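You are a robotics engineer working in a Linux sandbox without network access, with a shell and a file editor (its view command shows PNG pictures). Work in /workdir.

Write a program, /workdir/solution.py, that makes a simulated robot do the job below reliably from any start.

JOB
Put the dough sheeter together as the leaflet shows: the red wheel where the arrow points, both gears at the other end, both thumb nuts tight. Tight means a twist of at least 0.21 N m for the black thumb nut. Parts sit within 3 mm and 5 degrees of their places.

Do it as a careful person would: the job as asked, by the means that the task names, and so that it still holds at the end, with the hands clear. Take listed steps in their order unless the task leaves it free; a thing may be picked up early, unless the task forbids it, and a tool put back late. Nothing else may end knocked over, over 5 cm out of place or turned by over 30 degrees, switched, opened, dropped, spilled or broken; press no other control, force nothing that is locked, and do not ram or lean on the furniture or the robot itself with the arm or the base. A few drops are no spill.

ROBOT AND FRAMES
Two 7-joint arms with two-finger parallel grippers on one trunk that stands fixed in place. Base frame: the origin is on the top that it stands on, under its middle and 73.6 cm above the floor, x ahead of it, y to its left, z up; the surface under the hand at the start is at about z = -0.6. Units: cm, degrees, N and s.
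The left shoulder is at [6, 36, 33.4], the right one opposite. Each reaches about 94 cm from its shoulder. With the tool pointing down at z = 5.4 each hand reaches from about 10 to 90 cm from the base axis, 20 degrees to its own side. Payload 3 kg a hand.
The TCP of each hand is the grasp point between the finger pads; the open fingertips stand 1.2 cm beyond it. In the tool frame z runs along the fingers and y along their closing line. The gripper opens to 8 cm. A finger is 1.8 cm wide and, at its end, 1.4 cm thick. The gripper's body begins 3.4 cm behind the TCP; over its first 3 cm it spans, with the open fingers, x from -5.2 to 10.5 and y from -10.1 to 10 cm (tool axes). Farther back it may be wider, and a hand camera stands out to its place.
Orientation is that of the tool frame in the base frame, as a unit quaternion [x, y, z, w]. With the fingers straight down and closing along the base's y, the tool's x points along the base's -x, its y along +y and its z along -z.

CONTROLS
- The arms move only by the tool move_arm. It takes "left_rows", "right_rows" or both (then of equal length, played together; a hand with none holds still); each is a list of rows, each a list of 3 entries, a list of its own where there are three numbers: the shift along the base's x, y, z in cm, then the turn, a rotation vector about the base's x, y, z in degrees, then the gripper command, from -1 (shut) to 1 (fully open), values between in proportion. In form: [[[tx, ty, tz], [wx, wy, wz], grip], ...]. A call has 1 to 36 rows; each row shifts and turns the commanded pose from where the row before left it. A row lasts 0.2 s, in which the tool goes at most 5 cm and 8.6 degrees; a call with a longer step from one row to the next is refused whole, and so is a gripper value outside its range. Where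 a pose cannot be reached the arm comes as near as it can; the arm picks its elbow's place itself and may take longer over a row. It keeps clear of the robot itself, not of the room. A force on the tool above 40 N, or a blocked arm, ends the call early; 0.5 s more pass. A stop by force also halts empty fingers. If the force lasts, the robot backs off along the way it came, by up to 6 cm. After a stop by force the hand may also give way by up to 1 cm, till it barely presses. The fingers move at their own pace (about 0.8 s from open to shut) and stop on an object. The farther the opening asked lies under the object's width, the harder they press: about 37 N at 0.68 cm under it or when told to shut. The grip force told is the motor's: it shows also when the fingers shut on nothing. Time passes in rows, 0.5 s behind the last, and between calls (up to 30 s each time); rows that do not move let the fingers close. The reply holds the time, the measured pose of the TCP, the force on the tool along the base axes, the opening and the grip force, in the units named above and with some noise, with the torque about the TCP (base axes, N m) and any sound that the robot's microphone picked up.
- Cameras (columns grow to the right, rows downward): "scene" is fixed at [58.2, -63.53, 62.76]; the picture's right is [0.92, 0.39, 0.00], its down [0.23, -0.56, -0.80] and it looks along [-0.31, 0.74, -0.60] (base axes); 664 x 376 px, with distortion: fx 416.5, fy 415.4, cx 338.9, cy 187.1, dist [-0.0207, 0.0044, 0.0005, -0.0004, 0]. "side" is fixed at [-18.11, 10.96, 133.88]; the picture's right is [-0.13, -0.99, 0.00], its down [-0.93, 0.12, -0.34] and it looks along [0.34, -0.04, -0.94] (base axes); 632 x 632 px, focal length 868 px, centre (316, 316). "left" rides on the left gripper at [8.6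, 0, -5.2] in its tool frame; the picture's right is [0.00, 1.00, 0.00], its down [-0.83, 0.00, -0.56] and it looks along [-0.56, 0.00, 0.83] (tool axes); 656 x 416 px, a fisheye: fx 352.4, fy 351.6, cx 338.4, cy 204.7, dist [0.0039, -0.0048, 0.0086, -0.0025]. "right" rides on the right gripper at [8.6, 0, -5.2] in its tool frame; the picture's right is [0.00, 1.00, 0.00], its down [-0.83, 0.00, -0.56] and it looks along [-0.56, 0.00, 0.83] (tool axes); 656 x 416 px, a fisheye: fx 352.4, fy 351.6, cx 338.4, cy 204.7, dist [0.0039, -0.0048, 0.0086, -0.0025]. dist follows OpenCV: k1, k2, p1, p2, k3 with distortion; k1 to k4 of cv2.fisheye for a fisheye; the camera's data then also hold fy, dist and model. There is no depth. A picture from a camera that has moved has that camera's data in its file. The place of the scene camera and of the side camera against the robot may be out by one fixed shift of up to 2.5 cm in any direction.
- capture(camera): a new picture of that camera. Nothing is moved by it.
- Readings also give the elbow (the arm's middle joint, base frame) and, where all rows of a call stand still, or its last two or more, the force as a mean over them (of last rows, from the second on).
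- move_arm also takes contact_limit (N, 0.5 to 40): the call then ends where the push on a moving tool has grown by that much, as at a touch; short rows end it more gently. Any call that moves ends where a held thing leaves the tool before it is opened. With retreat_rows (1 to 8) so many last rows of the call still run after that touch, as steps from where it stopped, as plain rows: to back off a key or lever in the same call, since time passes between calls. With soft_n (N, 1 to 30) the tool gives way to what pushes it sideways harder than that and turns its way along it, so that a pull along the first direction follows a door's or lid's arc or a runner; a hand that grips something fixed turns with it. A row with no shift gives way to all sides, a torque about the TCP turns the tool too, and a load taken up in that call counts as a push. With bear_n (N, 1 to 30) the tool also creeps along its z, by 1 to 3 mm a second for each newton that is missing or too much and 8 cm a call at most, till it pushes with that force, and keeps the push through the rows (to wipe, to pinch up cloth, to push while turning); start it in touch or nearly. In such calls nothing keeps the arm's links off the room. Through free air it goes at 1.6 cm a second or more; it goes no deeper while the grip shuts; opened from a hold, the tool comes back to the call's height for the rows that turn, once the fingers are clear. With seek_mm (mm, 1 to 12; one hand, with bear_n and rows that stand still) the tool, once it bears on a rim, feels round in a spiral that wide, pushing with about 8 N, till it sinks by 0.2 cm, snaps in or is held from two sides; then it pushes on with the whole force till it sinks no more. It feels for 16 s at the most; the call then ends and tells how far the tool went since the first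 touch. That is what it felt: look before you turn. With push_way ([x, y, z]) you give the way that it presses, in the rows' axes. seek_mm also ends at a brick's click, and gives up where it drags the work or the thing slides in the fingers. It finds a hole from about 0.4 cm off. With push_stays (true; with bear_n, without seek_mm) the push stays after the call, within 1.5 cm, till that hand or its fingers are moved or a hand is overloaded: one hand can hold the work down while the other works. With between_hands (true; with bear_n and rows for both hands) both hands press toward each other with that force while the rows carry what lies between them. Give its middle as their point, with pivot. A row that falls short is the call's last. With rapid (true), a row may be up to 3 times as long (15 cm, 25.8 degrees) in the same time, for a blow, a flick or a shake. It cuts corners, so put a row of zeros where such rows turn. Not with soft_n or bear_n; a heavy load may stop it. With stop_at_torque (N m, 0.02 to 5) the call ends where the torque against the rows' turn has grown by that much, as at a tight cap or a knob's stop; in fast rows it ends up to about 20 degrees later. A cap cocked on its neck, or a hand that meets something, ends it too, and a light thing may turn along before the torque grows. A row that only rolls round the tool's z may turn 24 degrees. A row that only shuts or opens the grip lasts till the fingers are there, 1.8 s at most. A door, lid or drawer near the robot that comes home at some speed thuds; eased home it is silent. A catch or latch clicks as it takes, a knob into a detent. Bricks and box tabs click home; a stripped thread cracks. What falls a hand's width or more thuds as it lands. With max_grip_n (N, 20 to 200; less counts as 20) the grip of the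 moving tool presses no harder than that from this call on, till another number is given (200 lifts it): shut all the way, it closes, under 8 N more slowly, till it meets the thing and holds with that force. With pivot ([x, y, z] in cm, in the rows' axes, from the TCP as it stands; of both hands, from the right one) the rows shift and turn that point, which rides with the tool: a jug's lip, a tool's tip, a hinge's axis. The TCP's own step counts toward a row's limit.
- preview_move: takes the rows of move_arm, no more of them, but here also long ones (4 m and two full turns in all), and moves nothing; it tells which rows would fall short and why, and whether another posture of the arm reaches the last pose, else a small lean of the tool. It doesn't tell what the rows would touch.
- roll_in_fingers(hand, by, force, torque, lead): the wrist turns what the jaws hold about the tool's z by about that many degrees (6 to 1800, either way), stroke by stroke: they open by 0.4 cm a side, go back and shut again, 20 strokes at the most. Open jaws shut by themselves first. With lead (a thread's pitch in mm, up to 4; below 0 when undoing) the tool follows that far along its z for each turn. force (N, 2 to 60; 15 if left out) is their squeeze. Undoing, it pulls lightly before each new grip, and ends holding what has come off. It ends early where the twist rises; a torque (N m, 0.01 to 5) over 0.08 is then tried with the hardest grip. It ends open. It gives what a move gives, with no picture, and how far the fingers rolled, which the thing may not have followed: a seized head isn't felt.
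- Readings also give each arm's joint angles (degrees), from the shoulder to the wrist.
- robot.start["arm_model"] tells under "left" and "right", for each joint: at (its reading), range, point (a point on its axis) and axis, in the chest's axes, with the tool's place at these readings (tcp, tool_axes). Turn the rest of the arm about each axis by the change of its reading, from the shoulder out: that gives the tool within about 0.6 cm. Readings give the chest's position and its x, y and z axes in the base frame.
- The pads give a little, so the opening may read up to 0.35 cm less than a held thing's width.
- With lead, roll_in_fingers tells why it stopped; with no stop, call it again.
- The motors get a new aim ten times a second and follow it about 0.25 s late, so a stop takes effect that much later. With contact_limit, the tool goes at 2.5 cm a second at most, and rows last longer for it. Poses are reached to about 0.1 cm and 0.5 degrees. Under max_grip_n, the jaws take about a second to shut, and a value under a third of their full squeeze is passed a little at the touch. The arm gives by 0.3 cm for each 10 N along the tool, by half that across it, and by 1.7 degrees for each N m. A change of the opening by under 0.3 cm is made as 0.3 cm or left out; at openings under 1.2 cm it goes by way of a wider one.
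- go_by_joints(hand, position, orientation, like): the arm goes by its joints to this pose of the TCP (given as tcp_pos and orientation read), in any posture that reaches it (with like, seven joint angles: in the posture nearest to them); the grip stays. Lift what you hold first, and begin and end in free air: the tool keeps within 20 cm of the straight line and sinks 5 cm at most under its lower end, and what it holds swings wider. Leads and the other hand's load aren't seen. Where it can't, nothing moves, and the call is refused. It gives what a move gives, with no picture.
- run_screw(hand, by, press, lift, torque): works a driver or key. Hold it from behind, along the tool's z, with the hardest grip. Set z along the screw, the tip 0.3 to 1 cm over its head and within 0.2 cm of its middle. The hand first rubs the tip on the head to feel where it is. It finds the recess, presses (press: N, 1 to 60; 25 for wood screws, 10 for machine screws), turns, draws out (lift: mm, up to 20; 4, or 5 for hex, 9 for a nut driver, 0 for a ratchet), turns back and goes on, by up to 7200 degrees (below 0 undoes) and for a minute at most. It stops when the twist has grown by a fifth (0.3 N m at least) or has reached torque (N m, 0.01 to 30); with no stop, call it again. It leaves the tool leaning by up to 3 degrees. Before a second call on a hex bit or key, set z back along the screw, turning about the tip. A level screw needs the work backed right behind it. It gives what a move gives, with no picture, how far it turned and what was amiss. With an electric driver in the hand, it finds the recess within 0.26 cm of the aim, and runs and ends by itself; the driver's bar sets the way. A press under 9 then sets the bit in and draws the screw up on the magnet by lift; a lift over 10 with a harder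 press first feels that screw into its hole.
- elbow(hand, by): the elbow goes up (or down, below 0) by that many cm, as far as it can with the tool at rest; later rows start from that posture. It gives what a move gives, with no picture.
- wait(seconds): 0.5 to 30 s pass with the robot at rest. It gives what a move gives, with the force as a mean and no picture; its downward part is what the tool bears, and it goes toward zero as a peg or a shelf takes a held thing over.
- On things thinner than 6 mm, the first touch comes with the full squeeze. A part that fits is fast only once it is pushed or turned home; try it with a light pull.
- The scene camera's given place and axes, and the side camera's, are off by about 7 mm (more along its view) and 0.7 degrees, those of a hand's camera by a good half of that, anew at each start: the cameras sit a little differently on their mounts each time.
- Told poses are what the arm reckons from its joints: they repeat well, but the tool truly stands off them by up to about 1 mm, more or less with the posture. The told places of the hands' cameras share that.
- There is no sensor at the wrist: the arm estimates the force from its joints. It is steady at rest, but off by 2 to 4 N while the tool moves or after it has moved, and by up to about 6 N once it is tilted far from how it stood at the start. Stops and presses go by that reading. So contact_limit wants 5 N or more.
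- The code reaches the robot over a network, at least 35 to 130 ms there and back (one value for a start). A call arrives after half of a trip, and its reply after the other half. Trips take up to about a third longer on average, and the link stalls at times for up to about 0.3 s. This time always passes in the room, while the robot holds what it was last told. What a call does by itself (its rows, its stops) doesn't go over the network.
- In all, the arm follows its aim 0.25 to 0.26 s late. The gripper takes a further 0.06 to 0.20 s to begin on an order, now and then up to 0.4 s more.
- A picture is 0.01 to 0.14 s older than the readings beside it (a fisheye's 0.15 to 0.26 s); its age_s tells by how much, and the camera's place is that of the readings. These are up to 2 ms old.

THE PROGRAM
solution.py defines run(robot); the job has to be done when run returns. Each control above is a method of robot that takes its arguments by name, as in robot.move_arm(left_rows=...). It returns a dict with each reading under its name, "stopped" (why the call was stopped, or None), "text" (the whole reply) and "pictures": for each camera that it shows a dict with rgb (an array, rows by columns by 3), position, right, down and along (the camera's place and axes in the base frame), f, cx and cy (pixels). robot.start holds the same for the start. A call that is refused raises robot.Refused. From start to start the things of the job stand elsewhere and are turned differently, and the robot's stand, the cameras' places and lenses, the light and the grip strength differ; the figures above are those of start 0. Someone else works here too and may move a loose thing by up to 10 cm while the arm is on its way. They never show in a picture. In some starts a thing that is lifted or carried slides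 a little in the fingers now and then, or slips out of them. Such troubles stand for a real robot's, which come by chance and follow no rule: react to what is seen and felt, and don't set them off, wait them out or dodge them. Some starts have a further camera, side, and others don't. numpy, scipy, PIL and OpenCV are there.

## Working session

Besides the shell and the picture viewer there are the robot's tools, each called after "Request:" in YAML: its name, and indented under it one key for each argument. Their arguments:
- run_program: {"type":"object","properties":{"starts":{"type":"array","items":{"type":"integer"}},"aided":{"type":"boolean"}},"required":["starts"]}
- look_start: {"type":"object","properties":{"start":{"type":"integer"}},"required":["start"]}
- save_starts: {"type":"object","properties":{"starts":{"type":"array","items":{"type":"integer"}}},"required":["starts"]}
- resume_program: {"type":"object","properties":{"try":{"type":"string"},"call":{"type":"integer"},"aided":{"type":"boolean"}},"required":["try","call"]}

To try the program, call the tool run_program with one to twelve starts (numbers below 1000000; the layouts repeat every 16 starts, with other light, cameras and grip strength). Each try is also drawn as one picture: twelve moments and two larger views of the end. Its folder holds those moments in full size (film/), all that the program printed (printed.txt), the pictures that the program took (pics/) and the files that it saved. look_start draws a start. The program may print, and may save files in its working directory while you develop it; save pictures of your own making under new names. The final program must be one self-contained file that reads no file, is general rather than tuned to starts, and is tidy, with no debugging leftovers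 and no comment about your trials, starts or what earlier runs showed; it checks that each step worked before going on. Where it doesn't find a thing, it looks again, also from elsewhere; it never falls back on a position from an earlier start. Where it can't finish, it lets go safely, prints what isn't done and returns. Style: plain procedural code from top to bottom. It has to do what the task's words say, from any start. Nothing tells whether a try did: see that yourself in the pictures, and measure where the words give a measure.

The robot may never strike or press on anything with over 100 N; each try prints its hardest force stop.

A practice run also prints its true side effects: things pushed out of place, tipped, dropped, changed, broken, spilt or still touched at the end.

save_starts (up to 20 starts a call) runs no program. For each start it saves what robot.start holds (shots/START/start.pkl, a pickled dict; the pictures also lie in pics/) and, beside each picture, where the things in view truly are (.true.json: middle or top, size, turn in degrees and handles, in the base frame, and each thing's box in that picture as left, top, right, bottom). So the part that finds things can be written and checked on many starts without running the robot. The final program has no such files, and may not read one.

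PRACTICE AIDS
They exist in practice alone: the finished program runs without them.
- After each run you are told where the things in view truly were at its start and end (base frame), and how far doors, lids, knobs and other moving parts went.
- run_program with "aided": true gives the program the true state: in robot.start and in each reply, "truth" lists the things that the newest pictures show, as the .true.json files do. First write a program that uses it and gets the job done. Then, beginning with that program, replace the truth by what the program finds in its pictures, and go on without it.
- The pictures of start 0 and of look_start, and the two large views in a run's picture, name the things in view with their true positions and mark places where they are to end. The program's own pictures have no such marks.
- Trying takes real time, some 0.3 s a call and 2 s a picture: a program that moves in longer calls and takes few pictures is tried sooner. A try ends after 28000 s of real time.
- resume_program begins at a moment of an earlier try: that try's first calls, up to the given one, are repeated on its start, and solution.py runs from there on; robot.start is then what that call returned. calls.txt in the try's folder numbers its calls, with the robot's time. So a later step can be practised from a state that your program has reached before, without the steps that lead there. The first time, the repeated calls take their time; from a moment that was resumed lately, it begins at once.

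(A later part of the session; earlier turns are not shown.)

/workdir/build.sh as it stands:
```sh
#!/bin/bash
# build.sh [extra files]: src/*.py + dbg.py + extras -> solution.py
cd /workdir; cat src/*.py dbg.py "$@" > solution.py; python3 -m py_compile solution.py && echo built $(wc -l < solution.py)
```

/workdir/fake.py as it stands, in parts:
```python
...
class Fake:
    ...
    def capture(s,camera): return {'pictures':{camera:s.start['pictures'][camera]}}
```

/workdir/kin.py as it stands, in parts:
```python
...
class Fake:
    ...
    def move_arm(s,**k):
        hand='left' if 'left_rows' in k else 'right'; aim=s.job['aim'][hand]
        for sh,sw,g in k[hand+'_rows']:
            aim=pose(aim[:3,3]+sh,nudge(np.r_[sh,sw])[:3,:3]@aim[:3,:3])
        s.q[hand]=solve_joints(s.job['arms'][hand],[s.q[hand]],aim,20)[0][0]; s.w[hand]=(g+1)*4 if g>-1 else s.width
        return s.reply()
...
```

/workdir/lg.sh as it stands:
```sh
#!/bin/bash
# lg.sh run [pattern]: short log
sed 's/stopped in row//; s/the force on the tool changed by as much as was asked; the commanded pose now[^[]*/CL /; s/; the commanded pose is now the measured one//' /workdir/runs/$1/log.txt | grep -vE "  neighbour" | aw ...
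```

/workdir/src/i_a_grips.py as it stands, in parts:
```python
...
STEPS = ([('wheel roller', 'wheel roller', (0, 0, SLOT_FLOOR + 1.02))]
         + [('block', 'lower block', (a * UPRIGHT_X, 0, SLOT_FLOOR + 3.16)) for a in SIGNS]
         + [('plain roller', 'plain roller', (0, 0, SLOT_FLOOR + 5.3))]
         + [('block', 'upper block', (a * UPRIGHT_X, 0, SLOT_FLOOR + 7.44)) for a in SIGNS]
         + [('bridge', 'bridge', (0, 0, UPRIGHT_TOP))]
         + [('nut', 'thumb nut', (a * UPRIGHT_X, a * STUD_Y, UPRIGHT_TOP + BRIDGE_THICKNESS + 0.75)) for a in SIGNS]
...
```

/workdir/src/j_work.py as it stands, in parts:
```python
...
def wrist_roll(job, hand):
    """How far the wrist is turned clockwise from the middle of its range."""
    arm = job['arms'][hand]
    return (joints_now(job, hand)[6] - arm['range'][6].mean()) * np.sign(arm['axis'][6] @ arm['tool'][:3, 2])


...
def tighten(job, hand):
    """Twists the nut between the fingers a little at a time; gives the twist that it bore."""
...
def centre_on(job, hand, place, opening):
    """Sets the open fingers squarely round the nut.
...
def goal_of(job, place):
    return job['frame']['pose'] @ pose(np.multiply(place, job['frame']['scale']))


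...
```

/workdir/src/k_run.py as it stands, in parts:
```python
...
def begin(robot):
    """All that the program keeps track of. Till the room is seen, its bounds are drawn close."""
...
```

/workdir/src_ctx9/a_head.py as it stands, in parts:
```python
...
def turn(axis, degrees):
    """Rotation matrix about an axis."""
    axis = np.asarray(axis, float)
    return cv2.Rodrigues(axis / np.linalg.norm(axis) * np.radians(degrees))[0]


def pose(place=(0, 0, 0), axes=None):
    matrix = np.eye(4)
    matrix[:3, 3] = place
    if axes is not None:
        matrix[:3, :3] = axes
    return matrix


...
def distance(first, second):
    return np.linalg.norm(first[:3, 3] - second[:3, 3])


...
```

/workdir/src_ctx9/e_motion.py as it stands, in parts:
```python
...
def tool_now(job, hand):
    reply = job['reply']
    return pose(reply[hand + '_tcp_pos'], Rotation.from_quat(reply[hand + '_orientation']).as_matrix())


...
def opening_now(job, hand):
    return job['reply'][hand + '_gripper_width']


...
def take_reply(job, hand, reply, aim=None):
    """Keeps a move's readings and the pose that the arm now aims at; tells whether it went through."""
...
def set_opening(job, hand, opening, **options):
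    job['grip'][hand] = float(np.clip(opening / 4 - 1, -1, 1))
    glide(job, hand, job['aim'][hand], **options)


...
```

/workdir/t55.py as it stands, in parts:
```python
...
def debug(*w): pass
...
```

```bash
cd /workdir && ./lg.sh 029_start31 'rolled|twists|bear|touch|sound' 200 | sed 's/the twist at the wrist rose to the torque asked for/TW/'; ./lg.sh 029_start31 'plan |put in|push \(|seated\?|laid|slip|no plan|drag|crowding' 150
```

```text
[ 237   52] drag touch [0.08 0.02 0.08] [2.9, -0.3, 0.4] v025
[ 730   85] touch [0.03 0.03 1.29]
[ 738   85] bear -233 [30.4  12.99 14.42] [-2.0, -5.6, 6.8] [0.19, -0.05, -0.15] None
[ 745   85] bear 200 [30.68 13.18 14.34] [4.8, 0.3, 5.4] [0.05, 0.09, 0.1] None
[ 756   85] rolled -76 -76.0 None v114 0 0.23 [ 0.01 -0.04 -0.23] [ 0.04 -0.08  0.9 ] 4.83 [ 40.3  16.7  23.1 127.3 -10.9  37.9  -9.8]
[ 779   85] twists 0.06 [ 0.03 -0.1  -0.12 -0.21 -0.08 -0.04  0.02  0.06  0.09 -0.04  0.02  0.04 -0.03  0.   -0.03 -0.03  0.03 -0.05 -0.04  0.02 -0.07 -0.09  0.    0.02]
[ 795   85] rolled 150 150.0 None v115 0 0.23 [ 0.02 -0.05  0.1 ] [ 0.02 -0.02  0.9 ] 4.81 [ 50.   15.8  13.4 127.6  -6.2  37.1  66.7]
[ 817   85] twists 0.05 [ 0.12  0.04  0.06 -0.02 -0.05 -0.04 -0.07 -0.1  -0.02  0.02  0.06  0.02  0.04  0.01  0.1   0.05  0.05  0.04  0.06 -0.02 -0.04 -0.02 -0.05 -0.06]
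[ 837   85] rolled 150 150.0 None v116 0 0.26 [0.   0.07 0.1 ] [ 0.07 -0.01  0.93] 4.64 [ 46.7  16.   16.6 127.5  -6.9  37.2  55.6]
[ 864   85] twists 0.06 [ 0.07  0.06  0.07  0.05  0.01 -0.07 -0.06  0.03 -0.11 -0.11 -0.06 -0.09  0.02  0.    0.09 -0.04  0.03  0.14  0.08  0.15  0.17  0.1   0.07  0.08]
[ 884   85] rolled 150 150.0 None v117 0 0.23 [-0.03  0.07  0.13] [ 0.08 -0.02  0.99] 4.7 [ 45.9  16.   17.5 127.5  -8.   37.3  55.6]
[ 906   85] twists 0.07 [ 0.04 -0.01 -0.07 -0.05 -0.06 -0.14 -0.16 -0.14 -0.05  0.01 -0.01  0.01  0.03 -0.03  0.    0.11  0.12  0.15  0.07  0.01 -0.01  0.01 -0.09 -0.07]
[ 926   86] rolled 150 150.0 None v118 0 0.24 [-0.01  0.06  0.12] [ 0.1  -0.01  0.92] 4.79 [ 45.1  16.2  18.3 127.3  -8.2  37.5  54.9]
[ 951   86] twists 0.08 [ 0.08  0.12  0.05 -0.02 -0.03  0.05  0.12  0.11  0.08  0.03  0.02  0.06  0.04 -0.03 -0.08 -0.09 -0.13 -0.01 -0.05  0.01  0.02  0.02  0.07  0.1 ]
[ 974   86] rolled 150 150.0 None v119 0 0.39 [0.02 0.05 0.42] [0.1  0.   1.01] 4.7 [ 44.4  16.1  18.9 127.5  -8.1  37.4  54.9]
[1021   86] rolled 720 720.0 None v120 0.17 0.4 [0.01 0.05 0.15] [ 0.07 -0.02  1.06] 4.6 [ 44.2  15.8  19.1 128.1  -8.9  36.3  56.5]
[1054   86] rolled 572 234.0 TW v121 0.07 0.41 [ 0.04 -0.03  0.05] [ 0.05 -0.01  1.03] 4.6 [ 26.8  19.2  36.6 126.8 -18.7  39.3 -53. ]
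[1081   86] twists 0.08 [ 0.49  0.32  0.21  0.2   0.34  0.18  0.16 -0.01  0.11  0.08  0.07  0.02 -0.03  0.18  0.27  0.41  0.32  0.34  0.34  0.39]
[1127   88] touch [-0.   -0.02  1.3 ]
[1133   88] bear -224 [35.28 -1.81 14.67] [1.5, 1.1, 7.0] [0.04, 0.25, -0.04] None
[1139   88] bear 200 [35.15 -1.7  14.6 ] [-1.4, 2.8, 4.1] [0.14, 0.08, 0.34] None
[1178   88] rolled 691 691.0 None v131 0 0.22 [ 0.01 -0.06  0.08] [0.   0.01 0.89] 4.75 [  20.4    6.9   31.3  141.7   -7.8   32.5 -116.9]
[1201   88] twists 0.14 [-0.03  0.06  0.02  0.03  0.07  0.13  0.08  0.01  0.06  0.02 -0.06 -0.07 -0.04 -0.08  0.01  0.07  0.09  0.02  0.02  0.1   0.08  0.12  0.11  0.14]
[1220   88] rolled 150 150.0 None v132 0 0.25 [-0.02 -0.09  0.05] [-0.06  0.02  0.84] 4.75 [  16.9    7.2   34.6  141.5   -7.1   33.1 -137.8]
[1242   88] twists 0.19 [ 0.07  0.07  0.01  0.06  0.02 -0.01  0.01  0.04  0.08 -0.04 -0.05 -0.05 -0.15 -0.08 -0.04 -0.04  0.01 -0.03 -0.01 -0.03 -0.01 -0.06 -0.04  0.02]
[1256   88] rolled 150 150.0 None v133 0 0.57 [-0.01 -0.04  0.41] [ 0.   -0.05  0.95] 4.77 [ -14.9   14.8   65.3  140.8  -24.    35.3 -192.8]
[1297   88] rolled 720 720.0 None v134 0.16 0.6 [-0.02 -0.    0.12] [-0.03 -0.01  1.14] 4.7 [  -8.3   11.2   59.2  141.1  -18.3   34.5 -159.7]
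[1323   88] rolled 489 64.0 TW v135 0.1 0.56 [-0.05  0.04  0.11] [-0.02 -0.01  1.07] 4.6 [  6.5   8.   44.9 141.6 -10.4  33.2 -53.7]
[1350   88] twists 0.26 [ 0.35  0.38  0.39  0.31  0.18  0.2   0.13  0.08  0.12  0.09  0.1   0.01  0.01  0.04 -0.08  0.2   0.24  0.35  0.36  0.28  0.18  0.1   0.06  0.08]
[ 177   32] crowding [('block', array([34.94,  2.11,  1.27]))]
[ 219   52] dragging 0.9 [271.5 -14.7  10.2  -0.4   1. ] [-0.12  3.6   0.  ]
[ 237   52] drag touch [0.08 0.02 0.08] [2.9, -0.3, 0.4] v025
[ 238   52] drag pressed [0.09 0.03 0.05] [2.7, -1.4, 4.1]
[ 243   52] dragged [-0.11  3.6   0.04] [1.5, -2.2, 6.0] v026
[ 248   54] crowding [('block', array([34.97,  5.76,  1.38]))]
[ 265   61] plan block right shift -1.3 tilt 9 [ 0.   -0.66  1.35] 7.2 9.0 0
[ 298   62] laid [44.  21.   0.5] [ 0.02  0.05 -0.01]
[ 303   64] crowding []
[ 313   65] plan wheel roller left exact 7.3 tilt 10 [-0.78  0.    0.  ] 6.1 7.5 0
[ 330   65] put in wheel roller height 16.5 entry 8.98 short 0 tilt 9 [ 46.78 -17.36   0.   159.01  11.91  31.82 -51.13]
[ 353   65] push (0, 0) [ 0.03 -0.05  0.07] [1.6, -0.8, -2.7] [0.31, 0.2, 0.22] v040
[ 374   68] plan block right exact 8.4 tilt 10 [ 0.   -0.15  0.84] 4.3 7.5 0
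[ 395   68] put in block height 12.0 entry 6.77 short 2.2238744214779613 tilt 10 [ 59.26  14.28   0.   119.45  10.99  52.33  49.88]
[ 410   68] push (0, 0) [-0.08  0.03  2.34] [1.5, 1.6, 0.1] [-0.08, 0.1, 0.14] v050
[ 431   69] seated? 0.4 [ 0.04  0.02 -0.  ] 0.09
[ 440   71] plan block left exact 7.7 tilt 10 [ 0.   -0.15  0.84] 4.3 7.5 0
[ 464   72] put in block height 12.0 entry 6.77 short 2.534539756243956 tilt 10 [  55.99   -3.8     0.    146.77  -16.37   32.51 -109.17]
[ 478   72] push (0, 0) [ 0.02 -0.01  2.45] [4.6, 2.3, 0.6] [-0.19, 0.24, 0.22] v062
[ 500   74] plan plain roller right exact 4.2 tilt 5 [0. 0. 0.] 6.1 7.5 0
[ 518   75] put in plain roller height 10.5 entry 4.55 short 0 tilt 5 [ 57.94   4.41   0.   133.7   -3.91  46.22 -31.11]
[ 534   75] push (0, 0) [-0.01 -0.05  0.06] [1.3, 0.2, -2.6] [-0.01, 0.17, 0.03] v073
[ 550   77] plan block left exact 8.1 tilt 15 [0.   0.   1.15] 4.3 7.5 0
[ 569   77] put in block height 7.5 entry 2.34 short 0.7950161252470116 tilt 0 [  40.87  -22.37    0.    163.76   -0.39   38.29 -137.03]
[ 581   77] push (0, 0) [0.02 0.   0.84] [2.3, -0.9, -0.2] [0.12, 0.23, 0.24] v083
[ 594   79] plan block left exact 6.9 tilt 0 [0.   0.   1.15] 4.3 7.5 0
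[ 610   79] put in block height 7.5 entry 2.34 short 0.5056814600130055 tilt 0 [  54.6    -2.49    0.    143.05   -0.29   39.36 -123.42]
[ 623   79] push (0, 0) [ 0.08 -0.04  0.52] [4.1, -0.8, 0.6] [0.14, 0.07, 0.31] v093
[ 646   83] plan bridge right exact 5.0 tilt 7 [-0.    0.    2.71] 3.4 7.5 0
[ 672   83] put in bridge height 6.0 entry 2.15 short 0 tilt 1 [ 57.12   0.84   0.   136.09   0.26  43.55 -34.94]
[ 684   83] push (0, 0) [ 0.01  0.04 -0.07] [0.1, -1.7, 2.8] [0.1, 0.01, 0.05] v104
[ 701   85] plan nut right exact 6.2 tilt 0 [0.   0.   1.16] 5.0 13.5 0
[ 721   85] put in nut height 4.5 entry 1.35 short 0 tilt 1 [ 63.82  10.16   0.   126.5   -1.23  43.39  92.84]
[1097   87] plan nut left exact 6.2 tilt 0 [0.   0.   1.16] 5.0 7.5 0
[1119   87] put in nut height 4.5 entry 1.35 short 0 tilt 0 [  52.24   -0.2     0.    140.34    0.46   39.99 -176.24]
[1364   89] plan plate left exact 8.0 tilt 10 [ 5.6  -2.02  2.54] 2.5 7.5 0
[1389   90] put in plate height 12.0 entry 0.68 short 0 tilt 10 [ 27.04 -17.73  40.   155.99   3.95  34.02  64.28]
[1402   90] push (0, 0) [0.02 0.   0.01] [0.4, -0.3, 2.5] [0.06, 0.15, 0.22] v145
[1417   92] plan plate left exact 8.0 tilt 10 [ 5.6  -2.02  2.54] 2.5 7.5 0
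[1434   92] put in plate height 12.0 entry 0.68 short 0 tilt 10 [  33.31   -5.73    0.    143.76    7.21   50.48 -150.13]
[1447   92] push (0, 0) [0.09 0.03 0.01] [1.0, 0.3, 4.8] [0.18, 0.15, 0.14] v155
```

```bash
cd /workdir && cat x_nut4.py; cat x_nut3.py | head -40; cat rv.py; ./lg.sh 029_start16 'rolled|twists|bear|touch|sound|closed' 200 | sed 's/the twist at the wrist rose to the torque asked for/TW/' | tail -24; grep -h closed runs/029_start*/log.txt | awk '{print $NF}' | sort -n | uniq -c | head -30
```

```text
def run(robot):
    job = begin(robot)
    hand = 'left'
    goal = goal_of(job, STEPS[7][2])
    job['reply'] = robot.wait(seconds=0.5)
    place = goal[:3, 3] + Z * 1.03

    def trial(tag, off=(0, 0, 0), **kw):
        set_opening(job, hand, 3.9)
        steady(job, hand, pose(place + off, turn(Z, heading(-job['aim'][hand][:3, 0])) @ DOWN))
        before, t0 = tool_now(job, hand), job['reply']['clock']
        take_reply(job, hand, robot.roll_in_fingers(hand=hand, **kw))
        job['grip'][hand] = opening_now(job, hand) / 4 - 1
        r, now = job['reply'], tool_now(job, hand)
        view = take_view(job, hand)
        at, share = fit_thing(job, [view], make_thing('nut', goal, job['frame']['scale']), goal, (0.05, 0.05, 0.3, 0.3, 0.3, 0.01))
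        debug(tag, kw, 'took', round(r['clock'] - t0), 'drift', now[:3, 3] - before[:3, 3], rotation_vector(now[:3, :3] @ before[:3, :3].T), 'w', opening_now(job, hand), joints_now(job, hand), view['name'])
        debug('    ', r['stopped'], '|', r['text'].split('chest axes')[-1][50:].replace('\n', ' '), [(t['centre'], t['yaw']) for t in robot.capture(camera=hand).get('truth', []) if 'nut' in t['name'] and t['centre'][2] > 10])
    trial('a', by=360, force=15, lead=1.25)
    trial('b', by=360, force=15, lead=1.25)
    trial('c', by=360, force=15, lead=1.25, torque=0.08)
    trial('d', by=720, force=15, lead=1.25, torque=0.36)
    trial('e', by=720, force=15, lead=1.25, torque=0.36)
    trial('f', by=360, force=30, lead=1.25)
    trial('g', by=360, force=15, lead=1.25, torque=0.2)
    trial('h', by=720, force=15, lead=1.25, torque=0.6)


def run(robot):
    job = resumed(robot)
    hand = job['held']['hand']
    job['held'] = None
    job['reply'] = robot.wait(seconds=0.5)
    job['aim'][hand] = tool_now(job, hand)
    first = tool_now(job, hand)
    def show(tag, look):
        r = job['reply']
        now = tool_now(job, hand)
        debug(tag, 'turned', rotation_vector(now[:3, :3] @ first[:3, :3].T), 'M', r[hand + '_moment'], 'w', r[hand + '_gripper_width'], r[hand + '_grasp_force'], 'stop', r['stopped'], r['text'].split('chest axes')[-1][60:],
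              [t['yaw'] for t in robot.capture(camera=hand).get('truth', []) if 'nut' in t['name'] and t['centre'][2] > 10] if look else '')
    show('start', 1)
    def roll(by, grip):
        job['reply'] = robot.move_arm(**{hand + '_rows': [[[0, 0, 0], [0, 0, by / 2], grip]] * 2})
    roll(4, 0.12); show('free back', 0)
    roll(-4, 0.12); show('free on', 0)
    roll(0, -1); show('shut', 1)
    for k in range(12):
        roll(-1, -1); show('step', k % 2)
    for k in range(14):
        roll(-3, -1); show('step', 1)
    for k in range(14):
        roll(2, -1); show('undo', k % 2)
"""rv.py run viewno [extra.py]: builds solution.py with the state saved at a view."""
import sys,pickle,glob,base64,zlib,subprocess
d=glob.glob('/workdir/runs/%s*'%sys.argv[1])[0]
j=pickle.load(open('%s/s%03d.pkl'%(d,int(sys.argv[2])),'rb'))
for t in j['things']: t['model']={k:v for k,v in t['model'].items() if k in('solids','spacing')}
open('/workdir/v/resume.py','w').write('\n\nimport base64 as _b, zlib as _z\nRESUME = _z.decompress(_b.b64decode(%r))\n'%base64.b64encode(zlib.compress(pickle.dumps(j))))
subprocess.run(['/workdir/build.sh','v/resume.py']+sys.argv[3:]); print(j['reply']['clock'])
[ 597  103] closed 2.23 2.27 [-0.5, -0.1, 1.8] 20.7
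[ 645  105] closed 2.23 2.27 [1.1, 0.6, 2.2] 21.1
[ 690  108] closed 1.4 1.38 [-0.1, -1.8, 1.6] 21.0
[ 743  110] closed 2.88 2.87 [0.9, -1.5, 1.1] 21.1
[ 761  110] touch [-0.04 -0.    0.79]
[ 762  110] bear -35 [31.19  7.8  14.99] [-0.1, 3.0, 4.0] [-0.04, -0.22, -0.02] None
[ 771  110] bear 200 [31.06  7.65 14.9 ] [-2.7, -4.5, 5.6] [-0.13, 0.08, 0.21] None
[ 812  110] rolled 720 720.0 None v116 0.4 0.53 [-0.02 -0.03  0.47] [-0.05 -0.06  1.36] 4.49 [ 41.8   9.8  18.1 135.8  -5.8  35.9  60.5]
[ 851  110] rolled 720 720.0 None v117 0.22 0.51 [-0.03 -0.06  0.23] [ 0.01 -0.06  1.08] 4.49 [ 39.7  10.1  20.1 136.2  -7.2  34.8  61.9]
[ 894  111] rolled 720 455.0 TW v118 0.07 0.49 [ 0.01 -0.03  0.04] [-0.01 -0.13  1.22] 4.49 [ 24.4  11.2  35.  136.6 -12.6  34.6 -56.2]
[ 925  111] twists 0.07 [0.27 0.23 0.21 0.27 0.12 0.23 0.18 0.23 0.12 0.15 0.08 0.05 0.16 0.3  0.27 0.16 0.11 0.25 0.17 0.32 0.04 0.14 0.16 0.11]
[ 941  111] rolled 278 1.0 TW v119 0.04 0.54 [ 0.05  0.01 -0.01] [0.02 0.   1.01] 4.59 [ 31.5  10.8  28.  136.5  -9.   34.1   0.1]
[ 974  111] twists -0.01 [ 0.32  0.37  0.16  0.32  0.24  0.23  0.22  0.1  -0.01  0.07  0.06 -0.02  0.01  0.18  0.19  0.26  0.3   0.19  0.18  0.17  0.14  0.23  0.18  0.2 ]
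[1002  113] closed 2.9 2.87 [1.7, -1.9, 2.6] 21.0
[1038  115] closed 2.9 2.87 [-0.4, -1.2, 3.9] 20.5
[1060  115] touch [-0.05 -0.09  0.81]
[1066  115] bear -216 [34.92 -6.86 15.06] [0.0, -2.5, 6.9] [0.09, 0.24, -0.26] None
[1074  115] bear 200 [35.08 -6.96 14.99] [3.9, -5.1, 4.2] [0.12, 0.15, 0.14] None
[1122  115] rolled 720 720.0 None v134 0.5 0.54 [ 0.   -0.05  0.43] [-0.05 -0.04  1.59] 4.47 [ 25.5  -4.9  20.1 154.5   3.8  29.5  56.7]
[1160  115] rolled 720 720.0 None v135 0.18 0.54 [ 0.01 -0.07  0.21] [-0.02 -0.02  1.24] 4.49 [ 21.8  -4.   23.9 153.9   2.6  30.1  58.1]
[1200  115] rolled 720 480.0 TW v136 0.04 0.56 [-0.02 -0.03  0.06] [-0.04 -0.07  0.97] 4.49 [ 26.7  -3.5  18.7 154.1   2.7  29.4 -54.3]
[1232  115] twists 0.06 [0.29 0.31 0.26 0.01 0.23 0.28 0.24 0.08 0.03 0.08 0.12 0.09 0.   0.1  0.14 0.28 0.33 0.3  0.3  0.23 0.28 0.1  0.05 0.11]
[1257  117] closed 0.43 0.49 [1.5, -0.9, 2.0] 20.6
[1336  123] closed 0.43 0.49 [-1.4, -0.4, 4.2] 20.8
      1 20.5
      2 20.6
      1 20.7
      2 20.8
      2 21.0
      2 21.1
      1 21.2
      2 21.3
      1 21.4
      1 23.6
      3 23.7
      3 23.9
      1 24.0
      2 24.1
      1 24.3
      3 24.5
      3 24.7
      5 24.8
      2 24.9
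      4 25.0
      2 25.1
      2 25.2
      2 25.3
      3 25.4
      1 30.7
      1 30.9
      4 31.0
      1 31.1
      2 31.2
      2 31.3
```

```bash
cd /workdir && cat > x_nut5.py <<'EOF'


def run(robot):
    job = begin(robot)
    hand = job['busy']
    job['reply'] = robot.wait(seconds=0.5)
    job['aim'][hand] = tool_now(job, hand)
    goal = min((goal_of(job, STEPS[k][2]) for k in (7, 8)), key=lambda g: distance(g, tool_now(job, hand)))
    def yaw():
        T = [t for t in robot.capture(camera=hand).get('truth', []) if 'nut' in t['name'] and np.linalg.norm(np.array(t['centre']) - goal[:3, 3]) < 2]
        return T[0]
    debug(yaw())
    def centre(h=1.0): centre_on(job, hand, goal[:3, 3] + Z * h, 3.9)
    def roll(**kw):
        centre()
        take_reply(job, hand, robot.roll_in_fingers(hand=hand, lead=1.25, **kw))
        job['grip'][hand] = opening_now(job, hand) / 4 - 1
        debug('roll', kw, job['reply']['fingers rolled'], job['reply']['stopped'], yaw()['yaw'])
    def spin(deg, step):
        n = int(np.ceil(abs(deg) / step))
        aim = job['aim'][hand] @ pose(axes=turn(Z, deg))
        take_reply(job, hand, robot.move_arm(**{hand + '_rows': [[[0, 0, 0], [0, 0, -deg / n], job['grip'][hand]]] * n}), aim)
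    def back():
        set_opening(job, hand, 3.9); spin(-100 - wrist_roll(job, hand) + 0.01, 20)
    roll(by=400, force=18, torque=0.08)
    back(); centre(); spin(4, 2); debug('idle', job['reply'][hand + '_moment']); set_opening(job, hand, 0)
    for k in range(40):
        spin(3, 3); debug('step', k, job['reply'][hand + '_moment'][2], yaw()['yaw'])
    back(); roll(by=150, force=18, torque=0.27)
    centre(); debug('tighten', tighten(job, hand), yaw()['yaw'])
    for h, step in ((1.0, 4), (1.0, 8), (1.0, 20), (0.7, 8), (0.5, 8)):
        back(); centre(h); set_opening(job, hand, 0); spin(70, step); debug('spin', h, step, job['reply'][hand + '_moment'], job['reply'][hand + '_wrist_force'], yaw()['yaw'])
    back(); roll(by=100, force=40, torque=0.6)
EOF
python3 rv.py 029_start16 135 x_nut5.py; grep -n "capture" runs/029_start16/calls.txt | sed -n '133,137p'
```

```text
built 2593
1261.2
568:568 1138.6 s capture
581:581 1209.5 s capture
587:587 1261.3 s capture
592:592 1308.1 s capture
628:628 1338.6 s capture
```

Request:
resume_program:
  try: "029_start16"
  call: 587
  aided: true

```text
start 16: the program ran to its end; ended at 1444 s after 182 calls; force stops 0; side effects: none; picture: runs/030_start16/film.png
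truly, at the start (base frame, cm): wheel roller middle [13.4, -9.2, 2.4], turned 93.0 degrees; plain roller middle [33.8, -24.1, 4.4], turned -96.0 degrees; brass block middle [41.0, 18.8, 1.6], turned 91.0 degrees; brass block middle [27.7, 6.9, 1.3], turned -144.0 degrees; brass block middle [18.6, 8.8, 0.5], turned 43.0 degrees; brass block middle [35.3, -3.7, 1.3], turned 33.0 degrees; green bridge middle [39.4, 32.2, 2.7], turned 90.0 degrees; white feed plate middle [46.4, -2.6, 0.6], turned 83.0 degrees; white feed plate middle [44.2, -19.1, 0.6], turned -78.0 degrees; black thumb nut middle [3.6, 21.1, 0.2], turned 140.0 degrees; black thumb nut middle [28.9, 19.2, 1.2], turned -11.0 degrees; leaflet middle [60.9, -2.7, 12.3], turned -91.0 degrees; sheeter parts board middle [33.7, 29.1, 0.4], turned -82.0 degrees
truly, at the end (base frame, cm): wheel roller middle [33.0, -1.0, 5.0], turned -91.0 degrees; plain roller middle [33.1, 1.2, 9.2], turned -91.0 degrees; brass block middle [33.2, 7.7, 7.1], turned 89.0 degrees; brass block middle [32.9, -6.9, 11.3], turned 89.0 degrees; brass block middle [32.9, -6.9, 7.1], turned 89.0 degrees; brass block middle [33.2, 7.7, 11.3], turned -91.0 degrees; green bridge middle [33.1, 0.4, 13.9], turned 89.0 degrees; white feed plate middle [46.4, -2.6, 0.6], turned 83.0 degrees; white feed plate middle [44.2, -19.1, 0.6], turned -78.0 degrees; black thumb nut middle [35.0, -6.9, 14.1], turned 134.0 degrees; black thumb nut middle [31.1, 7.7, 14.1], turned 50.0 degrees; roller rest middle [29.2, -24.3, 2.0], turned -96.0 degrees; leaflet middle [60.9, -2.7, 12.3], turned -91.0 degrees; sheeter parts board middle [33.7, 29.1, 0.4], turned -82.0 degrees
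```

```bash
cd /workdir && cut -c1-260 runs/030*/log.txt
```

```text
[ 889    4] {'name': 'black thumb nut', 'centre': [35.0, -6.9, 14.2], 'size': [3.0, 3.0, 1.5], 'yaw': -90.0, 'tilt': 0, 'foot_top_z': [13.5, 15.0]}
[ 927    4] roll {'by': 400, 'force': 18, 'torque': 0.08} 400.0 None -130.0
[ 932    4] idle [0.16, -0.07, 0.15]
[ 937    4] step 0 0.07 -134.0
[ 939    4] step 1 0.18 -137.0
[ 941    4] step 2 0.11 -140.0
[ 943    4] step 3 0.11 -143.0
[ 945    4] step 4 0.06 -145.0
[ 947    4] step 5 0.02 -149.0
[ 949    4] step 6 0.08 -152.0
[ 951    4] step 7 0.04 -155.0
[ 953    4] step 8 0.08 -158.0
[ 955    4] step 9 0.08 -161.0
[ 957    4] step 10 0.17 -164.0
[ 959    4] step 11 0.19 -167.0
[ 961    4] step 12 0.19 -170.0
[ 963    4] step 13 0.08 -173.0
[ 965    4] step 14 0.08 -176.0
[ 967    4] step 15 0.11 -179.0
[ 969    4] step 16 0.14 178.0
[ 970    4] step 17 0.04 175.0
[ 972    4] step 18 0.09 173.0
[ 974    4] step 19 0.16 170.0
[ 976    4] step 20 0.17 166.0
[ 979    4] step 21 0.13 164.0
[ 981    4] step 22 0.19 160.0
[ 983    4] step 23 0.12 158.0
[ 986    5] step 24 0.16 155.0
[ 988    5] step 25 0.1 152.0
[ 990    5] step 26 0.34 149.0
[ 993    5] step 27 0.28 146.0
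[ 995    5] step 28 0.42 144.0
[ 997    5] step 29 0.39 141.0
[ 999    5] step 30 0.43 139.0
[1001    5] step 31 0.36 139.0
[1004    5] step 32 0.42 139.0
[1006    5] step 33 0.39 139.0
[1008    5] step 34 0.39 139.0
[1010    5] step 35 0.34 139.0
[1012    5] step 36 0.29 139.0
[1014    5] step 37 0.19 139.0
[1016    5] step 38 0.09 139.0
[1020    5] step 39 0.21 139.0
[1039    5]   ! run roll right the twist at the wrist rose to the torque asked for [35.1  -6.89 15.19] off [0. 0. 0.] 0.0 F [0.9, -0.3, 1.8] w 4.49
[1040    5] roll {'by': 150, 'force': 18, 'torque': 0.27} 2.0 the twist at the wrist rose to the torque asked for 139.0
[1064    5] twists 0.03 [ 0.3   0.33  0.38  0.3   0.24  0.17  0.25  0.27  0.19  0.12  0.11 -0.03  0.15  0.43  0.44]
[1066    5] tighten 0.38 138.0
[1077    5] spin 1.0 4 [-0.05, -0.03, 0.53] [-2.4, -4.3, 3.2] 137.0
[1087    5] spin 1.0 8 [0.15, 0.24, 0.24] [0.4, -0.6, 1.9] 137.0
[1095    5] spin 1.0 20 [0.2, -0.08, 0.31] [1.5, -1.5, 1.3] 135.0
[1103    5] spin 0.7 8 [0.12, -0.15, 0.21] [2.0, 0.5, 0.9] 135.0
[1113    5] spin 0.5 8 [0.17, 0.14, 0.46] [1.0, 0.0, 2.2] 134.0
[1128    5] roll {'by': 100, 'force': 40, 'torque': 0.6} 100.0 None 134.0
```

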